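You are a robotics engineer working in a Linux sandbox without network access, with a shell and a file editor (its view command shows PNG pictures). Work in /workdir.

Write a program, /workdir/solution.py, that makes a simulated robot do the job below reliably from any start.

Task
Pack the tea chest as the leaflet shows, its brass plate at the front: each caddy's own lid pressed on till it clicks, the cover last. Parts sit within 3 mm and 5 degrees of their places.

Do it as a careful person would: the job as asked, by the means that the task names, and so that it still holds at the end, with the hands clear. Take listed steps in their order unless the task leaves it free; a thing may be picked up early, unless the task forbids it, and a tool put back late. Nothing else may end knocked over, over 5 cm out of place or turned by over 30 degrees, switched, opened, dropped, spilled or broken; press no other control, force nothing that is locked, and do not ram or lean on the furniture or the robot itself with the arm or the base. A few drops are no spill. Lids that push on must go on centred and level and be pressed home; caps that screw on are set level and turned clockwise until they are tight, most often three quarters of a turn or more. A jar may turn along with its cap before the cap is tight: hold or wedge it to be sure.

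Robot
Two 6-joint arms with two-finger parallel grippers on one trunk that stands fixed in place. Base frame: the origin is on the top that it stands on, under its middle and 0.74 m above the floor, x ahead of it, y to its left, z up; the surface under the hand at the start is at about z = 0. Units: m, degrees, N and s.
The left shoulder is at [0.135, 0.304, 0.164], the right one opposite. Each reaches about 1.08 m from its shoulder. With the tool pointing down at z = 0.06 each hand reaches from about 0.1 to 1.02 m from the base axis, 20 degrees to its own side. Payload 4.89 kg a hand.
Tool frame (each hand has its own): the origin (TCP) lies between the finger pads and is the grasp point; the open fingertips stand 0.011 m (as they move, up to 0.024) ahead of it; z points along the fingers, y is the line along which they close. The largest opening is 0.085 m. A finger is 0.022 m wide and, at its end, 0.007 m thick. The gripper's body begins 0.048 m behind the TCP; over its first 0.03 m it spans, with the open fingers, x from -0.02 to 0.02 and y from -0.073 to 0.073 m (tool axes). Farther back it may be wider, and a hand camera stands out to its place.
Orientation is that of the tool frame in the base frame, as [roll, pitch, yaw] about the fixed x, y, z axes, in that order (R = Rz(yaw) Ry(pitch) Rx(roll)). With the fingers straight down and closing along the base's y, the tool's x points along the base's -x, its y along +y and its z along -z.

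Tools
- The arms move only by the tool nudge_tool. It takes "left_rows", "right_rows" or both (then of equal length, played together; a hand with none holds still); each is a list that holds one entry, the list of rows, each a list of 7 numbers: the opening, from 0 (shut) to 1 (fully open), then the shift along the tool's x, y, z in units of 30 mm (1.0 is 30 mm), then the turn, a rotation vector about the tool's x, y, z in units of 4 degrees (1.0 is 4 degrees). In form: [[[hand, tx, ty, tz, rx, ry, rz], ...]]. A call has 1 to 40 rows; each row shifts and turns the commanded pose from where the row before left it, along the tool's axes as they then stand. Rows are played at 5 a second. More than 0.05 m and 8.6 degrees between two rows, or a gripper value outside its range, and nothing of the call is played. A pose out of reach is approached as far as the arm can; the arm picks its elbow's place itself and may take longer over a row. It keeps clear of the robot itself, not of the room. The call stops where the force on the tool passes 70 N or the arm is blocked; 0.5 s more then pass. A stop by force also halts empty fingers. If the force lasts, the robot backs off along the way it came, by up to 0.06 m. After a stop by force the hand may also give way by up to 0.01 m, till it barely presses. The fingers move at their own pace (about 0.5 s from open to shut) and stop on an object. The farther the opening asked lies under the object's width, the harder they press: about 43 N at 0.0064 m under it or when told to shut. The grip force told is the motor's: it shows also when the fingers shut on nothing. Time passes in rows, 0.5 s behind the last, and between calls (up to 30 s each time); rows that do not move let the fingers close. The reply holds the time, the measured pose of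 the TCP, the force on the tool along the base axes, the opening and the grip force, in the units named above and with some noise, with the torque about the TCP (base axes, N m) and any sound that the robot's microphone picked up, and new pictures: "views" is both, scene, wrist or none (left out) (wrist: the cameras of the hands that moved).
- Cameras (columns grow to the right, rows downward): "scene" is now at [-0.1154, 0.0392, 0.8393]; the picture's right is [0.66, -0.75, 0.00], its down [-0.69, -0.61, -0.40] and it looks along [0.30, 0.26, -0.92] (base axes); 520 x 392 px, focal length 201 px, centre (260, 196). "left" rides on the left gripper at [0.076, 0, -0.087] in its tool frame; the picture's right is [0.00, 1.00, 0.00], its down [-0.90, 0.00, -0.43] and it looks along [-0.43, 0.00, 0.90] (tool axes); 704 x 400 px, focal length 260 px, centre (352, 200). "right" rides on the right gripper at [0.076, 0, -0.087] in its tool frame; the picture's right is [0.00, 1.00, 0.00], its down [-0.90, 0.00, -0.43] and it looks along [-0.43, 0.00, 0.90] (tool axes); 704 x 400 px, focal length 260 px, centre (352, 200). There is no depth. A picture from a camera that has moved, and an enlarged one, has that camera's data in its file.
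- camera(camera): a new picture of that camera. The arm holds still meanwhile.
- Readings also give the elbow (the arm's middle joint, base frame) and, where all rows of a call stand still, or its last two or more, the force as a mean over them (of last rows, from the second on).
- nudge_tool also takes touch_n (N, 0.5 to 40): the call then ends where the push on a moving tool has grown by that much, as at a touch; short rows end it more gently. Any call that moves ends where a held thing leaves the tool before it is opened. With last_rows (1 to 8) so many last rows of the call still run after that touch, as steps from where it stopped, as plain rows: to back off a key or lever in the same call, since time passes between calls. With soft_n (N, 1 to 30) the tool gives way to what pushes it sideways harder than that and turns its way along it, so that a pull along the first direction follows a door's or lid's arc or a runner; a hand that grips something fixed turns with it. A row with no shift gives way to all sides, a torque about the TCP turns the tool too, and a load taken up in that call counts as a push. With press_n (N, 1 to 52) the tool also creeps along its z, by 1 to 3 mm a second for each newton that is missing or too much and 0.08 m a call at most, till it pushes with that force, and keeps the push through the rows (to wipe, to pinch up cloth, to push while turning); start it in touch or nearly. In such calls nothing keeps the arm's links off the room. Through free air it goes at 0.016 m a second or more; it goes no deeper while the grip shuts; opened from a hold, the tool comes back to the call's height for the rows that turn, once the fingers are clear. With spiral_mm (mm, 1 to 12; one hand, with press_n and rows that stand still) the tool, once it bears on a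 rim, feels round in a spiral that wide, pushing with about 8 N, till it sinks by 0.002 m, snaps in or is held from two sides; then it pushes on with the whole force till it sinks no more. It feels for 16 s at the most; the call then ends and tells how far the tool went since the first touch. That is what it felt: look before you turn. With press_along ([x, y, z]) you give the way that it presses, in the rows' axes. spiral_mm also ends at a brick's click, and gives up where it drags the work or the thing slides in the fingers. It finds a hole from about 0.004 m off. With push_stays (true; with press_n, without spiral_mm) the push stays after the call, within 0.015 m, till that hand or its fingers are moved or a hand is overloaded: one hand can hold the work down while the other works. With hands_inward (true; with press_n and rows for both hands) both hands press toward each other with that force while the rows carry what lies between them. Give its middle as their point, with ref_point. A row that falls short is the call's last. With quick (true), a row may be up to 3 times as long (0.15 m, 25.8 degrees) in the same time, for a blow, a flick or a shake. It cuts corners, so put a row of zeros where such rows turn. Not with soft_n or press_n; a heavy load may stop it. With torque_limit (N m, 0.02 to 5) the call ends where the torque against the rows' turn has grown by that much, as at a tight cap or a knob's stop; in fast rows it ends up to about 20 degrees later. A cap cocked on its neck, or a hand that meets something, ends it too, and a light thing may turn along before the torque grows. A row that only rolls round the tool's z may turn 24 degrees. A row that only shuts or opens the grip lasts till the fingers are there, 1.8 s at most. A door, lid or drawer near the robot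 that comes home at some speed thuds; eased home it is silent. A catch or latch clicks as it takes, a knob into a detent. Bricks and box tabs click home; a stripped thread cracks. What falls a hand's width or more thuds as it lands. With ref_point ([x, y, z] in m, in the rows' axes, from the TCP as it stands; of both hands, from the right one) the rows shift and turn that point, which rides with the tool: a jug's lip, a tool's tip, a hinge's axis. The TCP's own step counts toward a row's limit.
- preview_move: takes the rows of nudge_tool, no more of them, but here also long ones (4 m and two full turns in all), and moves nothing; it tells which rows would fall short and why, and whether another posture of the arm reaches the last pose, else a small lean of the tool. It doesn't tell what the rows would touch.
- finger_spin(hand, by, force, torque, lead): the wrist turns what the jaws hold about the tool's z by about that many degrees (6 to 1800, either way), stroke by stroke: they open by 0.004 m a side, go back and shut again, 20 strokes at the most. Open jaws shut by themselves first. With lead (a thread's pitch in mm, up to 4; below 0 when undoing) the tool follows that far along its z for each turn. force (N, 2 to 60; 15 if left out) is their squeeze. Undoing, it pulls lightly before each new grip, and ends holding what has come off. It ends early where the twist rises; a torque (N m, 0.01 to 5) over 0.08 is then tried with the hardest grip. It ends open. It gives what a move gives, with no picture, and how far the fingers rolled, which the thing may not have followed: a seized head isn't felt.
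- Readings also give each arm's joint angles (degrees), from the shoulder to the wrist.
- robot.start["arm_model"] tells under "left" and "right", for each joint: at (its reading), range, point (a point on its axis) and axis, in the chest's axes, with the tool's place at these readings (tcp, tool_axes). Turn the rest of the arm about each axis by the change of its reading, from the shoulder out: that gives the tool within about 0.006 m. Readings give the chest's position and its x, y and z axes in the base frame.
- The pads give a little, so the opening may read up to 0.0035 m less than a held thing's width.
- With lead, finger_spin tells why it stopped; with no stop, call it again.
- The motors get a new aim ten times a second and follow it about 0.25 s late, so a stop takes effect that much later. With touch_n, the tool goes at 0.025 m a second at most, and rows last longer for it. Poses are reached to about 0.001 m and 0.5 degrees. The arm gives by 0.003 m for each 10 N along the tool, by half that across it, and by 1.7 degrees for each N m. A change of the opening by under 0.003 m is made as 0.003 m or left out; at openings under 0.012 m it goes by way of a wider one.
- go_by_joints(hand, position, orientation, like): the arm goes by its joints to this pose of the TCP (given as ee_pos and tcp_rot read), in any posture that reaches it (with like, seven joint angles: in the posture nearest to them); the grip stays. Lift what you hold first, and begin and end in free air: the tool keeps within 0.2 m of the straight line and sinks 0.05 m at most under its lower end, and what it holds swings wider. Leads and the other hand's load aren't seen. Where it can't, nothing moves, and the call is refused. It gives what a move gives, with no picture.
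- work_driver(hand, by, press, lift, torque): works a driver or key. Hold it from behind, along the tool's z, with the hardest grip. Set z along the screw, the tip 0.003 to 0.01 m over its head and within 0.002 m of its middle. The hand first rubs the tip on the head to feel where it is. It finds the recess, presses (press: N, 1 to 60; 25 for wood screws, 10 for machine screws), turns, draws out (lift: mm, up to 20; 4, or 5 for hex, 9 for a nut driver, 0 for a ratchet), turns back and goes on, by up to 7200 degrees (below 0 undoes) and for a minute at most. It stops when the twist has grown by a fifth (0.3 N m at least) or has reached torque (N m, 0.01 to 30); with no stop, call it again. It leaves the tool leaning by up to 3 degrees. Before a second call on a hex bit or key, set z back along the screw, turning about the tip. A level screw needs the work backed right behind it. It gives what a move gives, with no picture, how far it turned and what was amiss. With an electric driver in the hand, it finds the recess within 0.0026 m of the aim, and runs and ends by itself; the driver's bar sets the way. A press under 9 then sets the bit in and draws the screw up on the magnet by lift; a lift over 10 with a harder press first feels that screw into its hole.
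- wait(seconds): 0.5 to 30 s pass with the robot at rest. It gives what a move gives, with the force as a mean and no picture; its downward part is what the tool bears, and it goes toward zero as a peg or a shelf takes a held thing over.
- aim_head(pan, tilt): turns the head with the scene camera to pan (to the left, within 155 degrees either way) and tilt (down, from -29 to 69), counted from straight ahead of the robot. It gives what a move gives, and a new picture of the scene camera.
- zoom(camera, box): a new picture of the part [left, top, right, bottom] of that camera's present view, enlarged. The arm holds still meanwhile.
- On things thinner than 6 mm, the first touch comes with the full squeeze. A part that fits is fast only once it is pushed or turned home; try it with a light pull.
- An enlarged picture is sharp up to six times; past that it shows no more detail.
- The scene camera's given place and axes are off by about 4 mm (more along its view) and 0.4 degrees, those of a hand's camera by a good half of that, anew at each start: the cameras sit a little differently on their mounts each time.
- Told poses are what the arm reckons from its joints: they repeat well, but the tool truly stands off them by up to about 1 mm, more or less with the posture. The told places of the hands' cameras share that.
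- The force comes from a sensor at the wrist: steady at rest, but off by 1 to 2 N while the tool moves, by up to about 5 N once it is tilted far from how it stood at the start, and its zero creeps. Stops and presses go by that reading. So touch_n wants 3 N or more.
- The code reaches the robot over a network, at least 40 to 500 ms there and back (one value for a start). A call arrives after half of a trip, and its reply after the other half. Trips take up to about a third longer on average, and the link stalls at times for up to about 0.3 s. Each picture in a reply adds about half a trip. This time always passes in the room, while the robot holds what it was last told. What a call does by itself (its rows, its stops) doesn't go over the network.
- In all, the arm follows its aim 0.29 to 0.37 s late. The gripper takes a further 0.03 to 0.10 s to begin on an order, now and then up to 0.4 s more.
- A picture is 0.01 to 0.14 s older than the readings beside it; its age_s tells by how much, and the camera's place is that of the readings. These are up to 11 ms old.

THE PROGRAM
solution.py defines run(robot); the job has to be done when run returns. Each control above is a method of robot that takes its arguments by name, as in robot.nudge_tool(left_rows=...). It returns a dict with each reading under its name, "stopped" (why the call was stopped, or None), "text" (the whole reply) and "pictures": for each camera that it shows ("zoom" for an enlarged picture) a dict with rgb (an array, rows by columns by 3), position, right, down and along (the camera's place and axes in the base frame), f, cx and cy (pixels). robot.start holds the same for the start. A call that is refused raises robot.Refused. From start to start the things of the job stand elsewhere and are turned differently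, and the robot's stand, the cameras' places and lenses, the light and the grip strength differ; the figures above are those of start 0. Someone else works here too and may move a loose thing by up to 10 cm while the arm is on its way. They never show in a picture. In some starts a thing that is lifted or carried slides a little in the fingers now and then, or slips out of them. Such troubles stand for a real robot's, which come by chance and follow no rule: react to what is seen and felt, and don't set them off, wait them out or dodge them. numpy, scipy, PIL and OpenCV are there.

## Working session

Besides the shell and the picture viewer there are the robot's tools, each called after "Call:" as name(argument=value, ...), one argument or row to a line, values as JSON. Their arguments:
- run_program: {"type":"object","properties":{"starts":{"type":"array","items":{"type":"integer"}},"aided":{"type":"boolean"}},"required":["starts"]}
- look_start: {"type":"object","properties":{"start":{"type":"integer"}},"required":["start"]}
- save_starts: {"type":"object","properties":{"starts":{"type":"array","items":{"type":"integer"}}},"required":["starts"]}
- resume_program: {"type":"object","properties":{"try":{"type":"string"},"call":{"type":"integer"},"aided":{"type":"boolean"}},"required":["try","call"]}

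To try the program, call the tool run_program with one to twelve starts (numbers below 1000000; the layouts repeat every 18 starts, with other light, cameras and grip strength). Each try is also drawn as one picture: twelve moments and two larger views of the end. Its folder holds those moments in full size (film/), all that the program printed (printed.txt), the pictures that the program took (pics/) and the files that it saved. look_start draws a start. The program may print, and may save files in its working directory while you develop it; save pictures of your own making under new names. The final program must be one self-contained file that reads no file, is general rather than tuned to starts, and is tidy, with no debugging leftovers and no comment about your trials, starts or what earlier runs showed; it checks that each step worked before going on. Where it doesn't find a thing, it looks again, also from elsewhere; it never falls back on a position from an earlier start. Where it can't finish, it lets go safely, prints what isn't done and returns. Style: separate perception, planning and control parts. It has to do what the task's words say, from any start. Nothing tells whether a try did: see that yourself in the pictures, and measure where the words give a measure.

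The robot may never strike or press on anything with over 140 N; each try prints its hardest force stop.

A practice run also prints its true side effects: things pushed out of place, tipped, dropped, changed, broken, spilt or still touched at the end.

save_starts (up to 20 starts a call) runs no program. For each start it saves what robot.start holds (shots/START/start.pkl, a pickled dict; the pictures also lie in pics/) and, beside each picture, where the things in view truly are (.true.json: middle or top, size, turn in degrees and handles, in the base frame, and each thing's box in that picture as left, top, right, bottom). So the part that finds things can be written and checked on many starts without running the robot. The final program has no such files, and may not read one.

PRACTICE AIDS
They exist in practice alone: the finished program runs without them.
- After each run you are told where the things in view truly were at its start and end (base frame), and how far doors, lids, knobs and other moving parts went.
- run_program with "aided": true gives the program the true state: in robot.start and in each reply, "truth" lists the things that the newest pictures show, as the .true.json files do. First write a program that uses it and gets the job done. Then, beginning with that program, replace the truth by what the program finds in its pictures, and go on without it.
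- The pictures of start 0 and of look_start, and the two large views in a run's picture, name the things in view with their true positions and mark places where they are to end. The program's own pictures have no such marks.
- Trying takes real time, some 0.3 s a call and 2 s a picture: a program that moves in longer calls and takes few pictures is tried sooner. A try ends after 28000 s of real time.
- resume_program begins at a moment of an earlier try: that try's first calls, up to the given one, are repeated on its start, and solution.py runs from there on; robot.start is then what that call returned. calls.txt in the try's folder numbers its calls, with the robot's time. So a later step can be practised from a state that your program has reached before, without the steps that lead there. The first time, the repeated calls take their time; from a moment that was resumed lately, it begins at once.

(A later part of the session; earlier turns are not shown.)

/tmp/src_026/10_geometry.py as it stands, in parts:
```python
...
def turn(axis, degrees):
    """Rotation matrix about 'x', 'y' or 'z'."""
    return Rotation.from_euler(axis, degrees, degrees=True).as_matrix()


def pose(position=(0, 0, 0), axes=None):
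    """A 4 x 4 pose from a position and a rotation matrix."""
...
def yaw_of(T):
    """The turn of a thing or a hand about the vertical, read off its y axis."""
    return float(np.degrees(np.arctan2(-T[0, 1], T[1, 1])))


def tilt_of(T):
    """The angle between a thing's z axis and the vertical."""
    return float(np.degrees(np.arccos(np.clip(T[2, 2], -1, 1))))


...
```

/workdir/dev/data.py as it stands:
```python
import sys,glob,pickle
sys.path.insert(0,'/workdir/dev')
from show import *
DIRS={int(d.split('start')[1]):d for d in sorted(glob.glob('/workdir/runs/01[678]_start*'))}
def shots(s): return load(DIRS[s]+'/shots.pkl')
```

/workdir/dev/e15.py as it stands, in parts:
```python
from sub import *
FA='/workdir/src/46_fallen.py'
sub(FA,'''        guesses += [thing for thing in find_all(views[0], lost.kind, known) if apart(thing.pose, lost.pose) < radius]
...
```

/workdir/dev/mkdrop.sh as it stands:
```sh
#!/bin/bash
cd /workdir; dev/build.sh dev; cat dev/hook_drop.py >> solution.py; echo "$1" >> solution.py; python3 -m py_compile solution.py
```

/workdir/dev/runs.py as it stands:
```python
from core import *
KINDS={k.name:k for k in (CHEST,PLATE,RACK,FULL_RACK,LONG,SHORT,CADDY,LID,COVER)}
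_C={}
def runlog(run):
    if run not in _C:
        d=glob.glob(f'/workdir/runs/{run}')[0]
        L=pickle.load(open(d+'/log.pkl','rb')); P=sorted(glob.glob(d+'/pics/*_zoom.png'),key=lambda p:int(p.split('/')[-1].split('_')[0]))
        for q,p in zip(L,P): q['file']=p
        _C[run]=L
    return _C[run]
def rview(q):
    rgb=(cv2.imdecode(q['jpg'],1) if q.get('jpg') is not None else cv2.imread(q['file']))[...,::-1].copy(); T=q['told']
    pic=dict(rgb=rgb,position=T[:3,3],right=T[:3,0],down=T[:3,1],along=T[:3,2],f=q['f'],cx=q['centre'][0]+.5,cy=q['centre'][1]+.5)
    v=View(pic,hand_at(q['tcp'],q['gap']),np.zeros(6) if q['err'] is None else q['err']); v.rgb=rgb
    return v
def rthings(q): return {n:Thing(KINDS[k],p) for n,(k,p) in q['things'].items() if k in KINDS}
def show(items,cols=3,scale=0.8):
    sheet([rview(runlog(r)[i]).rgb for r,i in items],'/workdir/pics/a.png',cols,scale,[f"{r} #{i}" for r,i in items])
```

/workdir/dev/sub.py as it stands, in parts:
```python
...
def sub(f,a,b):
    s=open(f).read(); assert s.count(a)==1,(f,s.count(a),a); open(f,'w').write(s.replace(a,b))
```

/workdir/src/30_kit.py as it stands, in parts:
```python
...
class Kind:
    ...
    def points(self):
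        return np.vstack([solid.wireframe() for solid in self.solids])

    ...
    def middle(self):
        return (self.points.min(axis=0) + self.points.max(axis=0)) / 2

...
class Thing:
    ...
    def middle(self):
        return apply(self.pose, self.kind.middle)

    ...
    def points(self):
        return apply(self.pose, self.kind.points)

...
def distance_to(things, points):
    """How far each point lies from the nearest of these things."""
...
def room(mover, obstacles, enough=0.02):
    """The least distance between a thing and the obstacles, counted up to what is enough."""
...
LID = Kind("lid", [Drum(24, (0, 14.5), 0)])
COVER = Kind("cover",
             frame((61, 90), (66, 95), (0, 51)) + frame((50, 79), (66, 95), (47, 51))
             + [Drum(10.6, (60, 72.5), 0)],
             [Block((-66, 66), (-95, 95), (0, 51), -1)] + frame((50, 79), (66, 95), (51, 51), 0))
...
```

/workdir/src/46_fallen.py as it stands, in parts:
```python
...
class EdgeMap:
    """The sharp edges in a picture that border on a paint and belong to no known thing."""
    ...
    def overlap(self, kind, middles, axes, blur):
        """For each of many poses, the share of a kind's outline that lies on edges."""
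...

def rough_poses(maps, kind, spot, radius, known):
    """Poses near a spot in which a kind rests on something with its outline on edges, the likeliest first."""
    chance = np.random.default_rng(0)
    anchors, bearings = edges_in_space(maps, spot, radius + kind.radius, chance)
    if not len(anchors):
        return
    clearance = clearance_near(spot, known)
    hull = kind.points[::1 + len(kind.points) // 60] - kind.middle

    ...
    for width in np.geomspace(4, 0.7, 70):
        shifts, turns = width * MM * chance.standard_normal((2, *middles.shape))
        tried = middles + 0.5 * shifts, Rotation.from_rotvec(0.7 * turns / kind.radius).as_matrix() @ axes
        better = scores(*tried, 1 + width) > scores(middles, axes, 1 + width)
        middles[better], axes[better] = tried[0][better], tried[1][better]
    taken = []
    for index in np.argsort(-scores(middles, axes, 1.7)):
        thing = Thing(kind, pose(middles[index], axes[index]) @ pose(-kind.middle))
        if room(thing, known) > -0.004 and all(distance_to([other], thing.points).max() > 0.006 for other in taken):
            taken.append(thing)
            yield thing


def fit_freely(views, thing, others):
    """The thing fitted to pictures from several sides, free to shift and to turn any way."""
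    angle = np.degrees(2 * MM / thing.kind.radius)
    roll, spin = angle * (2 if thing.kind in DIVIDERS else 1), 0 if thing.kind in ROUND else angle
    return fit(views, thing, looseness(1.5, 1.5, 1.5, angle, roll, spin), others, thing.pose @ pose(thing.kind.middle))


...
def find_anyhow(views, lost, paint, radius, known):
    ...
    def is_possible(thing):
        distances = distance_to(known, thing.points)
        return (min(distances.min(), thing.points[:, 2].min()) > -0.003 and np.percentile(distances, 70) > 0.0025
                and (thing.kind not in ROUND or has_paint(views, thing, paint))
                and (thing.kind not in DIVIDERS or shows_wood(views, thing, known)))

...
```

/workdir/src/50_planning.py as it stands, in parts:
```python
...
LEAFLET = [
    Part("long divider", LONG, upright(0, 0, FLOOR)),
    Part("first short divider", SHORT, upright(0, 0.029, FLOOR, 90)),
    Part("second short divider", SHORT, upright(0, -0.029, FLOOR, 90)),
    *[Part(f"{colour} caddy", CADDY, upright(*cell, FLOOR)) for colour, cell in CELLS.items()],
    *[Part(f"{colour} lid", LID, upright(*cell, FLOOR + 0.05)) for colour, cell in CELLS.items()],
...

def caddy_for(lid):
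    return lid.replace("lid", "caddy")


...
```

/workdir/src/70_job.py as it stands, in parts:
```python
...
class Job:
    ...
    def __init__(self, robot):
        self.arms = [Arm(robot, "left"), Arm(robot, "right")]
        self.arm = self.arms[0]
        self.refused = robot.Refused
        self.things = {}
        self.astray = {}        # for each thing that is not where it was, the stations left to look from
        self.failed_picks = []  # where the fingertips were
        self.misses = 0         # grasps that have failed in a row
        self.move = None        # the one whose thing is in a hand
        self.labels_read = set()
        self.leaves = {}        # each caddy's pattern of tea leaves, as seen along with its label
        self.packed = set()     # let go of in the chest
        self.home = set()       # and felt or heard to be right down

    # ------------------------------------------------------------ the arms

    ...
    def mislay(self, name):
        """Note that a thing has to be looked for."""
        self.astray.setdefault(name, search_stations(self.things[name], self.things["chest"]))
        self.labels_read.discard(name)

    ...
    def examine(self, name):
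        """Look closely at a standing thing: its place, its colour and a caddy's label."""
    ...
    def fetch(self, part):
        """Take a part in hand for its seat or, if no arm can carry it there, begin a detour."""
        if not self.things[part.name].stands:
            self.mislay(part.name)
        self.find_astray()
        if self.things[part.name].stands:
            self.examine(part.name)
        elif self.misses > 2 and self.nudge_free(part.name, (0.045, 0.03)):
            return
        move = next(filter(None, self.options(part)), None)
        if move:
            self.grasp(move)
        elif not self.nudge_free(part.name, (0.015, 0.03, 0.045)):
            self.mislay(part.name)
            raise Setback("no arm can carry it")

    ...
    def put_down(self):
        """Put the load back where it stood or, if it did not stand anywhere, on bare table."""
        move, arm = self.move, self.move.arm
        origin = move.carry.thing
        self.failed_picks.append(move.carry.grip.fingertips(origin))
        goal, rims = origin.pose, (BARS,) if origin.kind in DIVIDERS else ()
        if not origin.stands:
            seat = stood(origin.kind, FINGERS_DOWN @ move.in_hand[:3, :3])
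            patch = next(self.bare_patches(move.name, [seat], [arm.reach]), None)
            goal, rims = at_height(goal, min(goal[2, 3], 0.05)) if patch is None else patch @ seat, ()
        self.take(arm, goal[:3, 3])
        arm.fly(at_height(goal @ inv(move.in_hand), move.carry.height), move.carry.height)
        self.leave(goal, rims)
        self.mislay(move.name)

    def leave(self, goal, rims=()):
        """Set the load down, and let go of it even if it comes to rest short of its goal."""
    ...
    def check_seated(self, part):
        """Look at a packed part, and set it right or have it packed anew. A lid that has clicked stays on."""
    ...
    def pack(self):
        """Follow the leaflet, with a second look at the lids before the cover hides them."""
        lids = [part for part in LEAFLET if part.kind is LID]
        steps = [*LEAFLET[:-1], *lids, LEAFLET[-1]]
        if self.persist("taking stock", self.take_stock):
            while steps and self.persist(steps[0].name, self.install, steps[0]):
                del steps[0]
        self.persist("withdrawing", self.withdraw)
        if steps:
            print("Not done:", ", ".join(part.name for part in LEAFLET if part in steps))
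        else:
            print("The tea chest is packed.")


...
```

View /workdir/pics/a.png

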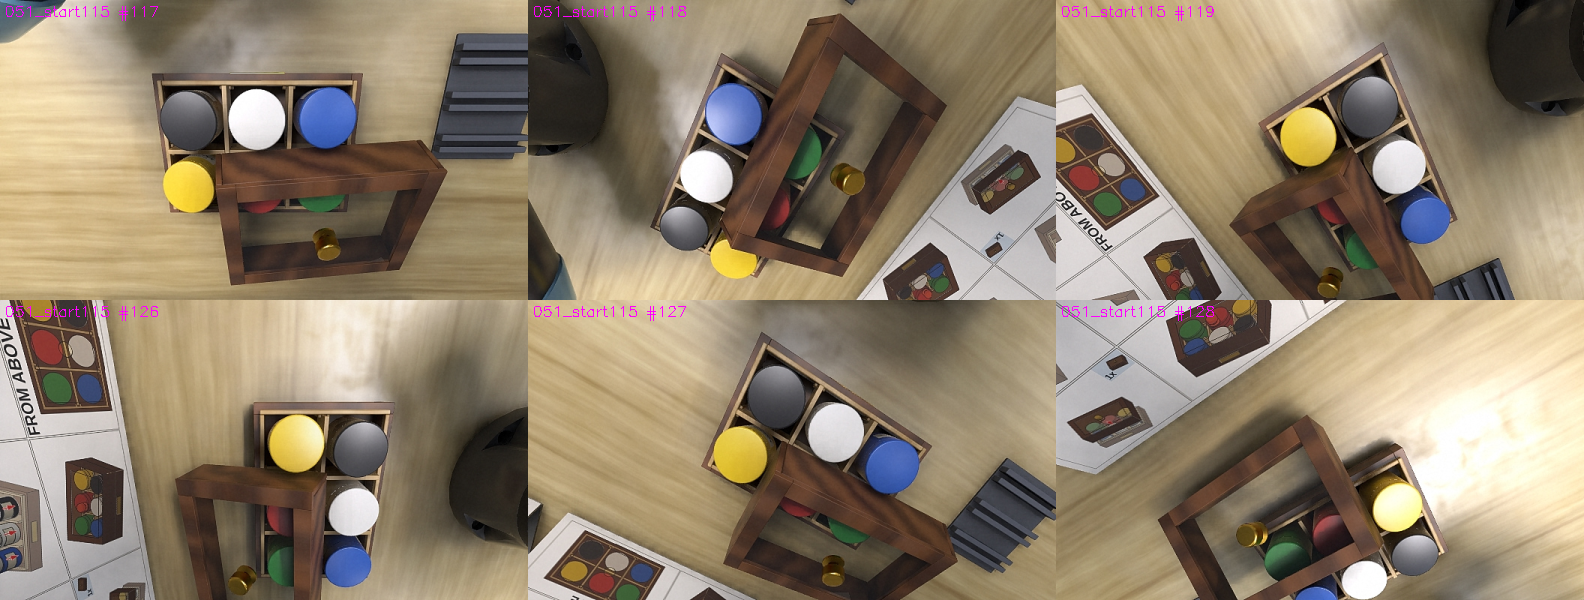

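```bash
cd /workdir/dev; cat > t_x.py <<'E'
from runs import *
import time
L=runlog('051_start115')
for i in (119,128):
    n,k,p,paint,radius,known,_=L[i]['anyhow']; views=[rview(L[i-m]) for m in range(n)][::-1]
    lost=Thing(COVER,p); known=[Thing(KINDS[a],b) for a,b in known]
    maps=[EdgeMap(v,paint,known) for v in views]
    t0=time.time()
    G=list(islice(rough_poses(maps,COVER,lost.middle,radius,known),12))
    print(i,len(G),time.time()-t0)
    for g in G[:5]:
        f=fit_freely(views,g,known)
        if f: 
            d=distance_to(known,f.points)
            print(np.round(g.middle*1000),round(tilt_of(g.pose)),'->',np.round(f.middle*1000),round(tilt_of(f.pose)),round(yaw_of(f.pose)),round(f.support,2),'pen',round(d.min()*1000,1),round(f.points[:,2].min()*1000,1),'ov',np.round([e.overlap(COVER,f.middle[None],f.pose[None,:3,:3],1.7)[0] for e in maps],2))
    # near the truth
    best=None
    for tilt in (15,22,30,37):
        g=Thing(COVER,pose((.358,.499,.067),turn('z',3)@turn('y',tilt))@pose(-COVER.middle))
        for _ in range(4): g=fit_freely(views,g,known) or g
        d=distance_to(known,g.points)
        print('  true',tilt,np.round(g.middle*1000),round(tilt_of(g.pose)),round(g.support,2),'pen',round(d.min()*1000,1),round(g.points[:,2].min()*1000,1),'ov',np.round([e.overlap(COVER,g.middle[None],g.pose[None,:3,:3],1.7)[0] for e in maps],2), [ (o.kind.name,round(room(g,[o])*1000,1)) for o in known if room(g,[o])<0])
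E
python3 t_x.py | cut -c1-230; sed -n 1,8p core.py | cut -c1-150
```

```text
119 12 4.552946329116821
[357. 500.  64.] 23 -> [356. 499.  66.] 23 3 0.83 pen -3.3 -0.6 ov [0.39 0.55 0.32]
[490. 505.  41.] 157 -> [490. 506.  41.] 157 5 0.31 pen 69.6 -0.1 ov [0.32 0.33 0.29]
[356. 498.  73.] 26 -> [356. 499.  67.] 23 3 0.81 pen -3.3 -0.4 ov [0.41 0.53 0.32]
[363. 553.  99.] 62 -> [362. 553.  98.] 62 17 0.24 pen 3.3 -8.1 ov [0.31 0.24 0.2 ]
[472. 502.  42.] 150 -> [472. 505.  41.] 150 -175 0.27 pen 57.9 -6.2 ov [0.26 0.32 0.17]
  true 15 [356. 499.  66.] 23 0.83 pen -3.3 -0.5 ov [0.39 0.56 0.32] [('chest', np.float64(-0.1)), ('caddy', np.float64(-3.3)), ('caddy', np.float64(-0.2)), ('lid', np.float64(-0.3))]
  true 22 [356. 499.  67.] 23 0.83 pen -3.3 -0.6 ov [0.39 0.55 0.32] [('caddy', np.float64(-3.3)), ('caddy', np.float64(-0.2)), ('lid', np.float64(-0.4))]
  true 30 [356. 499.  67.] 23 0.83 pen -3.3 -0.6 ov [0.39 0.55 0.32] [('caddy', np.float64(-3.3)), ('caddy', np.float64(-0.2)), ('lid', np.float64(-0.4))]
  true 37 [356. 499.  67.] 38 0.3 pen -3.8 -3.7 ov [0.19 0.23 0.18] [('chest', np.float64(-0.8)), ('caddy', np.float64(-2.2)), ('lid', np.float64(-3.8)), ('short divider', np.float64(-0.5))]
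128 12 3.9224696159362793
[585. 285.  45.] 164 -> [585. 286.  43.] 165 -88 0.51 pen 133.8 3.1 ov [0.39 0.24 0.25]
[560. 277.  35.] 171 -> [560. 279.  33.] 173 -174 0.57 pen 131.1 -3.9 ov [0.25 0.28 0.24]
[551. 253. 106.] 63 -> [550. 253. 104.] 61 96 0.45 pen 146.7 -4.0 ov [0.32 0.26 0.24]
[532. 330.  74.] 68 -> [532. 331.  66.] 66 180 0.48 pen 138.4 -10.5 ov [0.16 0.18 0.26]
[520. 271.  94.] 69 -> [521. 270.  92.] 69 167 0.37 pen 140.3 -9.9 ov [0.31 0.3  0.24]
  true 15 [356. 499.  67.] 23 0.75 pen -3.0 -0.4 ov [0.27 0.39 0.14] [('caddy', np.float64(-3.0)), ('lid', np.float64(-0.6)), ('lid', np.float64(-1.0)), ('short divider', np.float64(-0.0))]
  true 22 [356. 499.  67.] 23 0.75 pen -3.0 -0.4 ov [0.27 0.39 0.14] [('caddy', np.float64(-3.0)), ('lid', np.float64(-0.5)), ('lid', np.float64(-1.0)), ('short divider', np.float64(-0.0))]
  true 30 [356. 499.  67.] 23 0.75 pen -3.0 -0.4 ov [0.27 0.39 0.14] [('caddy', np.float64(-3.0)), ('lid', np.float64(-0.5)), ('lid', np.float64(-1.0)), ('short divider', np.float64(-0.0))]
  true 37 [360. 501.  63.] 37 0.32 pen -3.7 -6.9 ov [0.13 0.2  0.16] [('chest', np.float64(-3.7)), ('short divider', np.float64(-1.1))]
import sys,glob,time;sys.path.insert(0,'/workdir/dev')
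for f in sorted(glob.glob('/workdir/src/[0-4]*.py')): exec(compile(open(f).read(),f,'exec'))
from data import DIRS,shots,load,sheet
import pickle
np.set_printoptions(precision=2,suppress=True,linewidth=170)
def mkview(q,err=None): return View(q,hand_at(q['tcp'],q['gap']),np.zeros(6) if err is None else err)
def truth(s,q=None):
    T=pickle.load(open(DIRS[s]+'/truth.pkl','rb')) if s!=17 else {}
```

```bash
cd /workdir/dev; cat > e18.py <<'E'
from sub import *
A='/workdir/src/46_fallen.py'
sub(A,'''def rough_poses(maps''','''def play_under(kind):
    """How deep a kind may seem to lie in known things: the cover pushes aside what it falls on."""
    return 0.007 if kind is COVER else 0.003


def rough_poses(maps''')
sub(A,'''        if room(thing, known) > -0.004 and all(distance_to([other], thing.points).max() > 0.006 for other in taken):
''','''        fresh = all(distance_to([other], thing.points).max() > 0.006 for other in taken)
        if fresh and room(thing, known) > -play_under(kind) - 0.001:
''')
sub(A,'''        return (min(distances.min(), thing.points[:, 2].min()) > -0.003 and np.percentile(distances, 70) > 0.0025
''','''        return (distances.min() > -play_under(thing.kind) and np.percentile(distances, 70) > 0.0025
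                and thing.points[:, 2].min() > -0.003
''')
sub(L,'''

def caddy_for(''','''LIDS = [part for part in LEAFLET if part.kind is LID]


def caddy_for(''')
sub(J,'''        self.home = set()       # and felt or heard to be right down
''','''        self.home = set()       # and felt or heard to be right down
        self.unchecked = LIDS   # to be looked at again before the cover hides them
''')
sub(J,'''        if self.things[part.name].stands:
            self.examine(part.name)
        elif''','''        if self.things[part.name].stands:
            while part.kind is COVER and self.unchecked:
                self.check_seated(self.unchecked[0])
                self.unchecked = self.unchecked[1:]
            self.examine(part.name)
        elif''')
sub(J,'''            self.mislay(move.name)
            self.move = None
''','''            self.mislay(move.name)
            self.move, self.unchecked = None, LIDS
''')
sub(J,'''        """Follow the leaflet, with a second look at the lids before the cover hides them."""
        lids = [part for part in LEAFLET if part.kind is LID]
        steps = [*LEAFLET[:-1], *lids, LEAFLET[-1]]
''','''        """Follow the leaflet step by step."""
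        steps = list(LEAFLET)
''')
sub(J,'''", ".join(part.name for part in LEAFLET if part in steps))''','''", ".join(part.name for part in steps))''')
E
python3 e18.py; cd ..; sed -n 1,60p src/50_planning.py | grep -n -B4 -A4 "^LIDS" | cut -c1-120; dev/mkdrop.sh '_P = {CADDY: .22, LID: .1, COVER: 1}; _MOST = 4; _ONLY = (LONG, SHORT, CADDY, LID, COVER); _TMAX = 3500'
```

```text
20-    *[Part(f"{colour} caddy", CADDY, upright(*cell, FLOOR)) for colour, cell in CELLS.items()],
21-    *[Part(f"{colour} lid", LID, upright(*cell, FLOOR + 0.05)) for colour, cell in CELLS.items()],
22-    Part("cover", COVER, upright(0, 0, 0.034)),
23-]
24:LIDS = [part for part in LEAFLET if part.kind is LID]
25-
26-
27-def caddy_for(lid):
28-    return lid.replace("lid", "caddy")
2683 solution.py
```

Call:
run_program(
  starts=[115,118,126,122,123,124,125,127],
)

```text
start 115: the program ran to its end; ended at 1898 s after 1165 calls; force stops 0; side effects: none; picture: runs/053_start115/film.png
truly, at the start (base frame, m): long divider middle [0.287, 0.67, 0.026], turned -90.0 degrees; green tea caddy middle [0.302, 0.204, 0.03], turned -95.0 degrees; red tea caddy middle [0.091, 0.168, 0.03], turned -69.0 degrees; yellow tea caddy middle [0.298, 0.285, 0.03], turned -81.0 degrees; white tea caddy middle [0.266, 0.124, 0.03], turned -54.0 degrees; black tea caddy middle [0.188, 0.172, 0.03], turned -88.0 degrees; chest cover middle [0.385, 0.643, 0.037], turned -90.0 degrees; green caddy lid middle [0.442, 0.133, 0.008], turned -92.0 degrees; red caddy lid middle [0.375, 0.285, 0.008], turned -8.0 degrees; yellow caddy lid middle [0.408, 0.355, 0.008], turned 92.0 degrees; blue caddy lid middle [0.392, 0.203, 0.008], turned -90.0 degrees; white caddy lid middle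 [0.448, 0.271, 0.008], turned -96.0 degrees; black caddy lid middle [0.405, 0.43, 0.008], turned -111.0 degrees; leaflet middle [0.588, 0.435, 0.133], turned -90.0 degrees; tea chest middle [0.287, 0.435, 0.021], turned -90.0 degrees; tea glass middle [0.445, -0.075, 0.053], turned -90.0 degrees
truly, at the end (base frame, m): long divider middle [0.289, 0.437, 0.03], turned -90.0 degrees; short divider middle [0.289, 0.465, 0.03], turned -180.0 degrees; short divider middle [0.288, 0.407, 0.03], turned -180.0 degrees; green tea caddy middle [0.317, 0.494, 0.038], turned -90.0 degrees; red tea caddy middle [0.318, 0.437, 0.038], turned -90.0 degrees; yellow tea caddy middle [0.318, 0.378, 0.038], turned -89.0 degrees; blue tea caddy middle [0.259, 0.496, 0.038], turned -89.0 degrees; white tea caddy middle [0.26, 0.437, 0.038], turned -91.0 degrees; black tea caddy middle [0.259, 0.379, 0.038], turned -90.0 degrees; chest cover middle [0.288, 0.436, 0.071], turned -90.0 degrees; green caddy lid middle [0.317, 0.494, 0.066], turned -137.0 degrees; red caddy lid middle [0.318, 0.437, 0.066], turned 19.0 degrees; yellow caddy lid middle [0.318, 0.378, 0.066], turned 83.0 degrees; blue caddy lid middle [0.259, 0.496, 0.066], turned -133.0 degrees; white caddy lid middle [0.26, 0.437, 0.066], turned -142.0 degrees; black caddy lid middle [0.259, 0.379, 0.066], turned -155.0 degrees
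second short divider: the left arm stopped: stopped in row 2 (left hand): the held thing left the tool; the commanded pose is now the measured one
DROP yellow caddy
yellow caddy: induced drop
DROP yellow lid
yellow lid: induced drop
DROP white lid
white lid: induced drop
DROP cover
cover: induced drop
The tea chest is packed.
16 done real 1903 cpu 351 sim 1898 calls 1165 pics 206

start 118: the program ran to its end; ended at 1585 s after 917 calls; force stops 0; side effects: none; picture: runs/053_start118/film.png
truly, at the start (base frame, m): long divider middle [0.287, 0.22, 0.026], turned -90.0 degrees; short divider middle [0.247, 0.22, 0.026], turned -90.0 degrees; short divider middle [0.207, 0.22, 0.026], turned -90.0 degrees; green tea caddy middle [0.296, -0.259, 0.03], turned -90.0 degrees; red tea caddy middle [0.075, -0.249, 0.03], turned -75.0 degrees; yellow tea caddy middle [0.28, -0.162, 0.03], turned -83.0 degrees; blue tea caddy middle [0.159, -0.075, 0.03], turned -105.0 degrees; white tea caddy middle [0.203, -0.335, 0.03], turned -67.0 degrees; black tea caddy middle [0.211, -0.24, 0.03], turned -115.0 degrees; chest cover middle [0.389, 0.218, 0.037], turned -85.0 degrees; green caddy lid middle [0.367, -0.349, 0.008], turned -105.0 degrees; red caddy lid middle [0.373, -0.179, 0.008], turned -87.0 degrees; yellow caddy lid middle [0.436, -0.107, 0.008], turned -72.0 degrees; blue caddy lid middle [0.397, -0.259, 0.008], turned -79.0 degrees; white caddy lid middle [0.447, -0.18, 0.008], turned -90.0 degrees; black caddy lid middle [0.42, 0.04, 0.008], turned -106.0 degrees
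truly, at the end (base frame, m): long divider middle [0.286, -0.015, 0.03], turned -90.0 degrees; short divider middle [0.286, 0.014, 0.03], turned 180.0 degrees; short divider middle [0.285, -0.044, 0.03], turned 180.0 degrees; green tea caddy middle [0.314, 0.043, 0.038], turned -91.0 degrees; red tea caddy middle [0.315, -0.014, 0.038], turned -90.0 degrees; yellow tea caddy middle [0.315, -0.074, 0.038], turned -89.0 degrees; blue tea caddy middle [0.258, 0.043, 0.038], turned -90.0 degrees; white tea caddy middle [0.258, -0.014, 0.038], turned -90.0 degrees; chest cover middle [0.285, -0.015, 0.071], turned -90.0 degrees; green caddy lid middle [0.314, 0.043, 0.066], turned -61.0 degrees; red caddy lid middle [0.315, -0.014, 0.066], turned -43.0 degrees; yellow caddy lid middle [0.315, -0.074, 0.066], turned -71.0 degrees; blue caddy lid middle [0.258, 0.043, 0.066], turned -34.0 degrees; white caddy lid middle [0.258, -0.014, 0.066], turned -45.0 degrees; black caddy lid middle [0.257, -0.072, 0.066], turned -61.0 degrees; tea chest middle [0.285, -0.015, 0.021], turned -90.0 degrees
blue caddy: the blue caddy was not where it had been
DROP black caddy
black caddy: induced drop
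DROP green lid
green lid: induced drop
DROP cover
cover: induced drop
The tea chest is packed.
16 done real 1525 cpu 154 sim 1584 calls 917 pics 138

start 126: the program ran to its end; ended at 1544 s after 1141 calls; force stops 0; side effects: none; picture: runs/053_start126/film.png
truly, at the start (base frame, m): green tea caddy middle [0.223, 0.137, 0.03], turned -2.0 degrees; red tea caddy middle [0.061, 0.156, 0.03], turned 16.0 degrees; yellow tea caddy middle [0.242, 0.204, 0.03], turned -90.0 degrees; blue tea caddy middle [0.101, 0.233, 0.03], turned -81.0 degrees; white tea caddy middle [0.183, 0.057, 0.03], turned -105.0 degrees; black tea caddy middle [0.135, 0.147, 0.03], turned -99.0 degrees; chest cover middle [0.339, 0.668, 0.037], turned -96.0 degrees; green caddy lid middle [0.288, 0.023, 0.008], turned -91.0 degrees; red caddy lid middle [0.31, 0.221, 0.008], turned -100.0 degrees; yellow caddy lid middle [0.374, 0.298, 0.008], turned -9.0 degrees; blue caddy lid middle [0.38, 0.133, 0.008], turned -95.0 degrees; white caddy lid middle [0.392, 0.22, 0.008], turned -87.0 degrees; black caddy lid middle [0.374, 0.388, 0.008], turned -83.0 degrees; leaflet middle [0.543, -0.065, 0.133], turned -90.0 degrees; leaflet middle [0.537, 0.42, 0.133], turned -90.0 degrees; tea glass middle [0.395, -0.125, 0.053], turned -90.0 degrees
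truly, at the end (base frame, m): long divider middle [0.238, 0.389, 0.03], turned 90.0 degrees; short divider middle [0.238, 0.418, 0.03], turned 180.0 degrees; short divider middle [0.238, 0.36, 0.03], turned 180.0 degrees; green tea caddy middle [0.266, 0.448, 0.038], turned -90.0 degrees; red tea caddy middle [0.266, 0.389, 0.038], turned -89.0 degrees; yellow tea caddy middle [0.268, 0.332, 0.038], turned -90.0 degrees; blue tea caddy middle [0.208, 0.448, 0.038], turned -75.0 degrees; white tea caddy middle [0.209, 0.389, 0.038], turned -89.0 degrees; black tea caddy middle [0.209, 0.332, 0.038], turned -90.0 degrees; chest cover middle [0.237, 0.389, 0.071], turned -90.0 degrees; green caddy lid middle [0.266, 0.448, 0.066], turned -136.0 degrees; red caddy lid middle [0.266, 0.389, 0.066], turned -147.0 degrees; yellow caddy lid middle [0.268, 0.332, 0.066], turned -54.0 degrees; blue caddy lid middle [0.208, 0.448, 0.066], turned 55.0 degrees; white caddy lid middle [0.209, 0.389, 0.066], turned 49.0 degrees; black caddy lid middle [0.209, 0.332, 0.066], turned 171.0 degrees
red caddy: the right arm stopped: stopped in row 15 (right hand): the held thing left the tool; the commanded pose is now the measured one
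blue caddy: the blue caddy was not where it had been
blue lid: the right arm stopped: stopped in row 4 (left hand): the arm was blocked (arm near the other arm); the commanded pose is now the measured one
black lid: the black lid was not where it had been
black lid: the right arm stopped: stopped in row 2 (right hand): the held thing left the tool; the commanded pose is now the measured one
DROP cover
cover: induced drop
The tea chest is packed.
16 done real 1575 cpu 186 sim 1544 calls 1141 pics 159

start 122: the program ran to its end; ended at 1003 s after 736 calls; force stops 0; side effects: none; picture: runs/053_start122/film.png
truly, at the start (base frame, m): long divider middle [0.337, 0.27, 0.026], turned -90.0 degrees; short divider middle [0.297, 0.27, 0.026], turned -90.0 degrees; short divider middle [0.257, 0.27, 0.026], turned -90.0 degrees; green tea caddy middle [0.332, -0.2, 0.03], turned -92.0 degrees; red tea caddy middle [0.26, -0.316, 0.03], turned -71.0 degrees; yellow tea caddy middle [0.218, -0.007, 0.03], turned -71.0 degrees; blue tea caddy middle [0.212, -0.099, 0.03], turned -93.0 degrees; white tea caddy middle [0.343, -0.295, 0.03], turned -85.0 degrees; black tea caddy middle [0.207, -0.216, 0.03], turned -78.0 degrees; chest cover middle [0.447, 0.267, 0.037], turned -78.0 degrees; green caddy lid middle [0.505, -0.203, 0.008], turned -88.0 degrees; red caddy lid middle [0.341, -0.127, 0.008], turned -92.0 degrees; yellow caddy lid middle [0.492, -0.042, 0.008], turned -81.0 degrees; blue caddy lid middle [0.413, -0.11, 0.008], turned -68.0 degrees; white caddy lid middle [0.422, -0.206, 0.008], turned -88.0 degrees; black caddy lid middle [0.49, 0.033, 0.008], turned -67.0 degrees
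truly, at the end (base frame, m): long divider middle [0.338, 0.036, 0.03], turned -89.0 degrees; short divider middle [0.337, 0.065, 0.03], turned 0.0 degrees; short divider middle [0.338, 0.007, 0.03], turned 0.0 degrees; green tea caddy middle [0.366, 0.094, 0.038], turned -90.0 degrees; red tea caddy middle [0.367, 0.037, 0.038], turned -91.0 degrees; yellow tea caddy middle [0.368, -0.021, 0.038], turned -89.0 degrees; blue tea caddy middle [0.308, 0.094, 0.038], turned -90.0 degrees; white tea caddy middle [0.31, 0.036, 0.038], turned -90.0 degrees; black tea caddy middle [0.31, -0.021, 0.038], turned -90.0 degrees; chest cover middle [0.338, 0.035, 0.071], turned -90.0 degrees; green caddy lid middle [0.366, 0.094, 0.066], turned -132.0 degrees; red caddy lid middle [0.367, 0.037, 0.066], turned -67.0 degrees; yellow caddy lid middle [0.368, -0.021, 0.066], turned -171.0 degrees; blue caddy lid middle [0.308, 0.094, 0.066], turned -67.0 degrees; white caddy lid middle [0.31, 0.036, 0.066], turned -139.0 degrees; black caddy lid middle [0.31, -0.021, 0.066], turned -112.0 degrees
DROP yellow caddy
yellow caddy: induced drop
DROP blue caddy
blue caddy: induced drop
DROP red lid
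red lid: induced drop
DROP white lid
white lid: induced drop
The tea chest is packed.
16 done real 1060 cpu 109 sim 1003 calls 736 pics 117

start 123: the program ran to its end; ended at 1362 s after 873 calls; force stops 0; side effects: none; picture: runs/053_start123/film.png
truly, at the start (base frame, m): long divider middle [0.337, 0.27, 0.026], turned -90.0 degrees; short divider middle [0.297, 0.27, 0.026], turned -90.0 degrees; short divider middle [0.257, 0.27, 0.026], turned -90.0 degrees; green tea caddy middle [0.347, -0.2, 0.03], turned -93.0 degrees; red tea caddy middle [0.25, -0.319, 0.03], turned 167.0 degrees; yellow tea caddy middle [0.336, -0.11, 0.03], turned -78.0 degrees; blue tea caddy middle [0.225, -0.125, 0.03], turned -56.0 degrees; white tea caddy middle [0.34, -0.282, 0.03], turned 57.0 degrees; black tea caddy middle [0.147, -0.066, 0.03], turned -96.0 degrees; chest cover middle [0.433, 0.262, 0.037], turned -86.0 degrees; green caddy lid middle [0.454, -0.277, 0.008], turned -83.0 degrees; red caddy lid middle [0.406, -0.117, 0.008], turned -91.0 degrees; yellow caddy lid middle [0.498, -0.046, 0.008], turned -102.0 degrees; blue caddy lid middle [0.426, -0.191, 0.008], turned -99.0 degrees; white caddy lid middle [0.502, -0.162, 0.008], turned -90.0 degrees; black caddy lid middle [0.493, 0.087, 0.008], turned -82.0 degrees
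truly, at the end (base frame, m): long divider middle [0.336, 0.036, 0.03], turned -90.0 degrees; short divider middle [0.336, 0.065, 0.03], turned 180.0 degrees; short divider middle [0.336, 0.007, 0.03], turned 180.0 degrees; green tea caddy middle [0.365, 0.094, 0.038], turned -90.0 degrees; red tea caddy middle [0.366, 0.036, 0.038], turned -92.0 degrees; yellow tea caddy middle [0.366, -0.021, 0.038], turned -91.0 degrees; blue tea caddy middle [0.307, 0.094, 0.038], turned -91.0 degrees; white tea caddy middle [0.308, 0.035, 0.038], turned -90.0 degrees; black tea caddy middle [0.307, -0.024, 0.038], turned -90.0 degrees; chest cover middle [0.336, 0.036, 0.071], turned -90.0 degrees; green caddy lid middle [0.365, 0.094, 0.066], turned -38.0 degrees; red caddy lid middle [0.366, 0.036, 0.066], turned 178.0 degrees; yellow caddy lid middle [0.366, -0.021, 0.066], turned -58.0 degrees; blue caddy lid middle [0.307, 0.094, 0.066], turned -54.0 degrees; white caddy lid middle [0.308, 0.035, 0.066], turned -135.0 degrees; black caddy lid middle [0.307, -0.024, 0.066], turned -37.0 degrees
DROP red caddy
red caddy: induced drop
DROP cover
cover: induced drop
The tea chest is packed.
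16 done real 1321 cpu 113 sim 1362 calls 873 pics 129

start 124: the program ran to its end; ended at 1226 s after 951 calls; force stops 0; side effects: none; picture: runs/053_start124/film.png
truly, at the start (base frame, m): long divider middle [0.287, 0.22, 0.026], turned -90.0 degrees; short divider middle [0.247, 0.22, 0.026], turned -90.0 degrees; short divider middle [0.207, 0.22, 0.026], turned -90.0 degrees; green tea caddy middle [0.299, -0.256, 0.03], turned -84.0 degrees; red tea caddy middle [0.094, -0.239, 0.03], turned 127.0 degrees; yellow tea caddy middle [0.291, -0.187, 0.03], turned -94.0 degrees; blue tea caddy middle [0.128, -0.082, 0.03], turned -79.0 degrees; white tea caddy middle [0.254, -0.344, 0.03], turned -85.0 degrees; black tea caddy middle [0.18, -0.153, 0.03], turned -97.0 degrees; chest cover middle [0.376, 0.217, 0.037], turned -92.0 degrees; green caddy lid middle [0.444, -0.28, 0.008], turned -104.0 degrees; red caddy lid middle [0.38, -0.17, 0.008], turned -94.0 degrees; yellow caddy lid middle [0.45, -0.096, 0.008], turned -93.0 degrees; blue caddy lid middle [0.367, -0.25, 0.008], turned -90.0 degrees; white caddy lid middle [0.448, -0.177, 0.008], turned -85.0 degrees; black caddy lid middle [0.424, -0.028, 0.008], turned -82.0 degrees
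truly, at the end (base frame, m): long divider middle [0.289, -0.015, 0.03], turned -90.0 degrees; short divider middle [0.29, 0.014, 0.03], turned 0.0 degrees; short divider middle [0.289, -0.044, 0.03], turned 0.0 degrees; green tea caddy middle [0.319, 0.043, 0.038], turned -90.0 degrees; red tea caddy middle [0.319, -0.015, 0.038], turned -91.0 degrees; yellow tea caddy middle [0.318, -0.074, 0.038], turned -90.0 degrees; blue tea caddy middle [0.261, 0.044, 0.038], turned -90.0 degrees; white tea caddy middle [0.261, -0.014, 0.038], turned -90.0 degrees; chest cover middle [0.289, -0.015, 0.071], turned -90.0 degrees; green caddy lid middle [0.319, 0.043, 0.066], turned -62.0 degrees; red caddy lid middle [0.319, -0.015, 0.066], turned -50.0 degrees; yellow caddy lid middle [0.318, -0.074, 0.066], turned -65.0 degrees; blue caddy lid middle [0.261, 0.044, 0.066], turned -134.0 degrees; white caddy lid middle [0.261, -0.014, 0.066], turned -40.0 degrees; black caddy lid middle [0.26, -0.072, 0.066], turned -37.0 degrees; tea chest middle [0.289, -0.015, 0.021], turned -90.0 degrees
DROP red caddy
red caddy: induced drop
DROP white caddy
white caddy: induced drop
DROP green lid
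green lid: induced drop
DROP yellow lid
yellow lid: induced drop
The tea chest is packed.
16 done real 1307 cpu 137 sim 1226 calls 951 pics 134

start 125: the program ran to its end; ended at 1078 s after 769 calls; force stops 0; side effects: none; picture: runs/053_start125/film.png
truly, at the start (base frame, m): long divider middle [0.287, 0.22, 0.026], turned -90.0 degrees; short divider middle [0.247, 0.22, 0.026], turned -90.0 degrees; short divider middle [0.207, 0.22, 0.026], turned -90.0 degrees; green tea caddy middle [0.301, -0.261, 0.03], turned 4.0 degrees; red tea caddy middle [0.205, -0.319, 0.03], turned -90.0 degrees; yellow tea caddy middle [0.292, -0.153, 0.03], turned -100.0 degrees; blue tea caddy middle [0.119, -0.056, 0.03], turned -94.0 degrees; white tea caddy middle [0.275, -0.372, 0.03], turned -77.0 degrees; black tea caddy middle [0.137, -0.152, 0.03], turned -97.0 degrees; chest cover middle [0.409, 0.239, 0.037], turned -94.0 degrees; green caddy lid middle [0.4, -0.36, 0.008], turned -94.0 degrees; red caddy lid middle [0.367, -0.175, 0.008], turned -90.0 degrees; yellow caddy lid middle [0.405, -0.103, 0.008], turned -113.0 degrees; blue caddy lid middle [0.411, -0.263, 0.008], turned -95.0 degrees; white caddy lid middle [0.445, -0.19, 0.008], turned -99.0 degrees; black caddy lid middle [0.458, 0.013, 0.008], turned -91.0 degrees
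truly, at the end (base frame, m): long divider middle [0.289, -0.014, 0.03], turned -90.0 degrees; short divider middle [0.289, 0.015, 0.03], turned 0.0 degrees; short divider middle [0.289, -0.043, 0.03], turned 0.0 degrees; green tea caddy middle [0.318, 0.044, 0.038], turned -91.0 degrees; red tea caddy middle [0.318, -0.015, 0.038], turned -90.0 degrees; yellow tea caddy middle [0.318, -0.072, 0.038], turned -91.0 degrees; blue tea caddy middle [0.259, 0.042, 0.038], turned -90.0 degrees; white tea caddy middle [0.259, -0.015, 0.038], turned -89.0 degrees; black tea caddy middle [0.26, -0.074, 0.038], turned -90.0 degrees; chest cover middle [0.288, -0.014, 0.071], turned -90.0 degrees; green caddy lid middle [0.318, 0.044, 0.066], turned -139.0 degrees; red caddy lid middle [0.318, -0.015, 0.066], turned -44.0 degrees; yellow caddy lid middle [0.318, -0.072, 0.066], turned -157.0 degrees; blue caddy lid middle [0.259, 0.042, 0.066], turned -139.0 degrees; white caddy lid middle [0.259, -0.015, 0.066], turned -55.0 degrees; black caddy lid middle [0.26, -0.074, 0.066], turned -136.0 degrees
green caddy: the green caddy was not where it had been
DROP yellow caddy
yellow caddy: induced drop
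DROP cover
cover: induced drop
The tea chest is packed.
16 done real 1163 cpu 113 sim 1078 calls 769 pics 123

start 127: the program ran to its end; ended at 1018 s after 711 calls; force stops 0; side effects: none; picture: runs/053_start127/film.png
truly, at the start (base frame, m): long divider middle [0.287, 0.62, 0.026], turned -90.0 degrees; short divider middle [0.247, 0.62, 0.026], turned -90.0 degrees; short divider middle [0.207, 0.62, 0.026], turned -90.0 degrees; green tea caddy middle [0.289, 0.148, 0.03], turned -81.0 degrees; red tea caddy middle [0.122, 0.161, 0.03], turned -88.0 degrees; yellow tea caddy middle [0.291, 0.241, 0.03], turned -83.0 degrees; blue tea caddy middle [0.162, 0.347, 0.03], turned -84.0 degrees; white tea caddy middle [0.202, 0.036, 0.03], turned -119.0 degrees; black tea caddy middle [0.197, 0.146, 0.03], turned -78.0 degrees; chest cover middle [0.414, 0.61, 0.037], turned -95.0 degrees; green caddy lid middle [0.299, 0.019, 0.008], turned -52.0 degrees; red caddy lid middle [0.375, 0.225, 0.008], turned -101.0 degrees; yellow caddy lid middle [0.433, 0.304, 0.008], turned -103.0 degrees; blue caddy lid middle [0.393, 0.149, 0.008], turned -95.0 degrees; white caddy lid middle [0.457, 0.225, 0.008], turned -81.0 degrees; black caddy lid middle [0.434, 0.453, 0.008], turned -110.0 degrees
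truly, at the end (base frame, m): long divider middle [0.29, 0.384, 0.03], turned -90.0 degrees; short divider middle [0.29, 0.413, 0.03], turned -180.0 degrees; short divider middle [0.291, 0.355, 0.03], turned 180.0 degrees; green tea caddy middle [0.319, 0.442, 0.038], turned -89.0 degrees; red tea caddy middle [0.319, 0.385, 0.038], turned -91.0 degrees; yellow tea caddy middle [0.32, 0.327, 0.038], turned -90.0 degrees; blue tea caddy middle [0.262, 0.442, 0.038], turned -91.0 degrees; white tea caddy middle [0.262, 0.384, 0.038], turned -90.0 degrees; black tea caddy middle [0.262, 0.326, 0.038], turned -90.0 degrees; chest cover middle [0.29, 0.384, 0.071], turned -90.0 degrees; green caddy lid middle [0.319, 0.442, 0.066], turned -97.0 degrees; red caddy lid middle [0.319, 0.385, 0.066], turned -56.0 degrees; yellow caddy lid middle [0.32, 0.327, 0.066], turned -58.0 degrees; blue caddy lid middle [0.262, 0.442, 0.066], turned -52.0 degrees; white caddy lid middle [0.262, 0.384, 0.066], turned -36.0 degrees; black caddy lid middle [0.262, 0.326, 0.066], turned 160.0 degrees
DROP cover
cover: induced drop
The tea chest is packed.
16 done real 1020 cpu 69 sim 1018 calls 711 pics 103
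```

```bash
cd /workdir; r=053_start126; awk '/install blue lid/{f=1} /install white lid/{f=0} f' runs/$r/log.txt | grep -v "picture#\|preview\|SETBACK install\|SETBACK check" | sed 's/aim \[[^]]*\]//' | cut -c1-165 | head -70; echo ...; awk '/install cover/{f=1} f' runs/$r/log.txt | grep "centre\|=> miss\|check_seated" | cut -c1-100 | paste - - | head -20
```

```text
[630 890s] install blue lid
[630 890s] examine blue lid
[633 893s]   fit#87 refit lid 0.95 (380.4,132.0,0.0 y-0.0 t0.0) moved[-0.4 -0.1  0. ] 
[633 893s] plan blue lid blue caddy  
[642 893s]   -> right pick (376.8,132.0,25.3 y-0.0 t10.0) drop (211.1,445.0,83.3 y135.1 t10.0) w 0.048 open 0.064  righting 0 blue caddy
[642 893s] grasp blue lid
[644 896s]   fit#88 refit lid 0.97 (380.7,131.9,0.0 y-0.0 t0.0) moved[ 0.3 -0.1  0. ] 
[646 899s]       at (369.4,131.8,69.7 y0.1 t10.0)  F [ 0.8 -0.8  1.7] M [12. 14.  3.] 6
[647 902s]       at (377.3,131.6,25.4 y0.1 t10.0)  F [ 0.6 -0.6  1.5] M [10. 12.  3.] 6
[648 904s]   gap 0.0476
[648 904s] bring_over
[653 909s]   fit#89 fit_held lid 0.84 (207.6,447.7,99.3 y135.2 t0.2) moved[-0.9  0.5  0.2] 
[653 909s]   fit#89 fit_held lid 0.83 (207.4,448.1,98.9 y135.2 t0.2) moved[-1.2  0.9 -0.2] 
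[653 909s]   fit#89 fit_held lid 0.85 (207.2,448.3,98.6 y135.2 t0.8) moved[-1.3  1.1 -0.5] 
[653 909s]   fit#89 fit_held lid 0.85 (207.1,448.3,98.6 y135.2 t0.8) moved[-1.3  1.1 -0.5] 
[653 909s]   fit#89 refit caddy 0.96 (207.8,448.3,7.9 y0.1 t0.0) moved[-0.7  0.7 -0. ] 
[653 909s] set_down  
[655 912s]       at (212.1,445.7,101.0 y135.1 t10.1)  F [ 1.  -0.9  0.4] M [13. 13.  2.]
[656 914s]       at (211.8,445.3,92.7 y135.1 t10.1)  F [ 1.1 -0.7  0.4] M [12. 12.  1.]
[657 915s]       at (211.8,445.4,91.7 y135.1 t10.1)  F [ 1.  -0.8  0.9] M [ 8. 20.  2.]
[658 916s]       at (211.7,445.1,90.8 y135.1 t10.1)  F [ 0.8 -0.6  0.2] M [ 8. 11.  1.]
[659 918s]       at (211.7,445.4,89.7 y135.1 t10.1)  F [ 0.8 -1.1  0.6] M [16. 12.  0.]
[660 919s]       at (211.7,445.3,84.4 y135.1 t10.1)  F [ 1.1 -1.2  1.7] M [13. 19.  1.] 5
[661 920s]       at (211.7,445.4,84.4 y135.1 t10.1)  F [ 1.1 -1.5  4.9] M [11. 18.  0.]
[664 923s]   => set_down 1.3
[664 923s] press_home blue lid
[673 928s]    stopped stopped in row 1 (right hand): the force on the tool changed by as much as was asked; the commanded pose now l heard None gap 0.0556 0.0
[673 928s]       at (203.7,452.8,99.7 y135.1 t10.1)  F [ 0.9 -1.   1.3] M [13. 10.  0.] 4
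[674 930s]       at (203.7,453.8,99.3 y135.1 t10.1)  F [-0.3 -3.1 12.6] M [ 1. 11.  1.] 15 [0.17536672609198714, 0.003436557418469932, 0.9844971820441579]
[675 932s]    stopped None heard snap gap 0.0556 0.0
[675 932s]       at (203.7,453.5,98.1 y135.1 t9.8)  F [-0.8 -3.1 22.4] M [ 1. 12.  1.] 25 [0.17536672609198714, 0.003436557418469932, 0.9844971820441579]
[676 934s]       at (203.9,453.5,136.0 y135.1 t9.8)  F [ 1.  -0.8  0. ] M [ 6. 15.  1.]
[676 934s] check_seated blue lid
[676 934s] miss_from_seat blue lid
[678 935s]    stopped stopped in row 4 (left hand): the arm was blocked (arm near the other arm); the commanded pose is now the meas heard None gap 0.0556 0.0852
[678 935s] SETBACK miss_from_seat the right arm stopped: stopped in row 4 (left hand): the arm was blocked (arm near the other arm); the commanded pose is now the me
[679 936s]       at (205.2,450.3,149.8 y130.2 t9.3)  F [ 1.1 -1.1  0.8] M [14. 14.  2.]
[679 936s] install blue lid
[679 936s] check_seated blue lid
[679 936s] miss_from_seat blue lid
[686 939s]   fit#90 refit chest 0.91 (237.2,388.6,-0.0 y0.1 t0.0) moved[-0.5  0.   0. ] 
[686 939s]   fit#90 refit lid 0.84 (208.3,448.6,58.0 y135.1 t0.0) moved[0.9 0.2 0. ] 
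[686 939s]   => miss_from_seat 2.0
[686 939s] centre blue lid
[686 939s] plan blue lid chest  
[688 939s]   -> right pick (213.3,443.6,84.2 y-44.9 t20.0) drop (213.2,441.6,84.2 y-44.9 t20.0) w 0.048 open 0.064  righting 0 chest
[688 939s] grasp blue lid
[690 945s]   fit#91 refit lid 0.99 (208.8,447.3,58.0 y135.1 t0.0) moved[ 0.5 -1.3  0. ] 
[692 947s]       at (224.8,431.9,126.8 y-44.9 t20.0)  F [ 1.5 -0.6  0.3] M [ 6. 14.  3.] 6
[693 950s]       at (213.7,442.8,84.2 y-44.9 t20.0)  F [ 1.5 -1.8  0.3] M [24. 16.  0.] 6
[694 952s]   gap 0.0476
[695 952s] set_down  
[697 955s]       at (212.9,441.8,92.1 y-44.9 t20.1)  F [ 1.3 -1.4 -1.1] M [18. 20.  1.]
[698 956s]       at (213.1,441.9,85.0 y-44.9 t20.1)  F [ 1.4 -1.4  0.1] M [15. 13.  0.] 5
[699 958s]       at (213.1,441.9,84.3 y-44.9 t20.2)  F [ 1.1 -1.7  3.4] M [13. 13.  0.]
[702 961s]   => set_down -0.1
[702 961s] miss_from_seat blue lid
[705 965s]   fit#92 refit chest 0.88 (237.6,388.8,0.1 y0.1 t0.0) moved[0.4 0.2 0.1] 
[705 965s]   fit#92 refit lid 0.82 (207.8,447.1,58.1 y135.1 t0.0) moved[-0.8  0.4 -0. ] 
[705 965s]   => miss_from_seat 0.9
...
[948 1304s] check_seated green lid	[951 1305s]   => miss_from_seat 1.2
[951 1305s] check_seated red lid	[954 1307s]   => miss_from_seat 0.4
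[954 1307s] check_seated yellow lid	[957 1308s]   => miss_from_seat 1.8
[957 1308s] check_seated blue lid	[960 1310s]   => miss_from_seat 0.9
[960 1310s] check_seated white lid	[963 1311s]   => miss_from_seat 0.3
[963 1311s] check_seated black lid	[966 1312s]   => miss_from_seat 0.7
[1054 1454s] check_seated green lid	[1057 1456s]   => miss_from_seat 1.0
[1057 1456s] check_seated red lid	[1060 1458s]   => miss_from_seat 0.5
[1060 1458s] check_seated yellow lid	[1063 1459s]   => miss_from_seat 1.8
[1063 1459s] centre yellow lid	[1082 1484s]   => miss_from_seat 0.9
[1082 1484s] check_seated blue lid	[1085 1485s]   => miss_from_seat 2.8
[1085 1485s] centre blue lid	[1105 1509s]   => miss_from_seat 1.0
[1105 1509s] check_seated white lid	[1108 1510s]   => miss_from_seat 0.3
[1108 1510s] check_seated black lid	[1111 1512s]   => miss_from_seat 0.7
[1137 1541s] check_seated cover	[1140 1542s]   => miss_from_seat 0.3
```

```bash
cd /workdir; r=053_start126; awk '/\] install blue caddy/{f=1} /install white caddy/{f=0} f' runs/$r/log.txt | grep -v "picture#\|preview\|SETBACK install\|SETBACK check\|      at" | cut -c1-150 | tail -22
```

```text
[438 643s] examine blue caddy
[441 656s]   fit#63 refit caddy 0.96 (198.5,240.1,1.3 y50.3 t0.0) moved[ 0.2 -0.   0. ] 
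[441 656s] read_label  blue caddy
[441 656s]   label True 
[441 656s] plan blue caddy chest  
[442 656s]   -> right pick (205.3,237.2,77.5 y-22.6 t20.0) drop (214.9,442.6,84.3 y-29.9 t20.0) w 0.043 open 0.059  righting 0 chest
[442 656s] grasp blue caddy
[444 660s]   fit#64 refit caddy 0.93 (198.6,240.0,1.3 y7.4 t0.0) moved[ 0.1 -0.1  0. ] 
[448 667s]   gap 0.0424
[448 667s] bring_over
[452 670s]   fit#65 fit_held caddy 0.92 (238.7,428.0,98.6 y0.0 t0.0) moved[-0.1 -0.9 -0.1] 
[452 670s]   fit#65 fit_held caddy 0.91 (238.8,428.0,97.0 y0.0 t0.0) moved[-0.  -0.9 -1.7] 
[452 670s]   fit#65 fit_held caddy 0.91 (238.9,427.9,97.1 y-0.0 t0.2) moved[ 0.  -1.  -1.7] 
[452 670s]   fit#65 fit_held caddy 0.92 (239.0,427.9,97.1 y-0.0 t0.3) moved[ 0.  -1.  -1.7] 
[452 670s]   fit#65 refit chest 0.90 (237.5,388.4,-0.2 y0.0 t0.0) moved[-0.1  0.1 -0.3] 
[452 670s] set_down  
[463 685s]   => set_down 1.4
[463 685s] check_seated blue caddy
[463 685s] miss_from_seat blue caddy
[466 689s]   fit#66 refit chest 0.85 (237.7,388.4,0.1 y0.1 t0.0) moved[0.2 0.  0.3] 
[466 689s]   fit#66 refit caddy 0.90 (208.5,447.4,8.1 y0.1 t0.0) moved[-0.1  1.  -0. ] 
[466 689s]   => miss_from_seat 1.0
```

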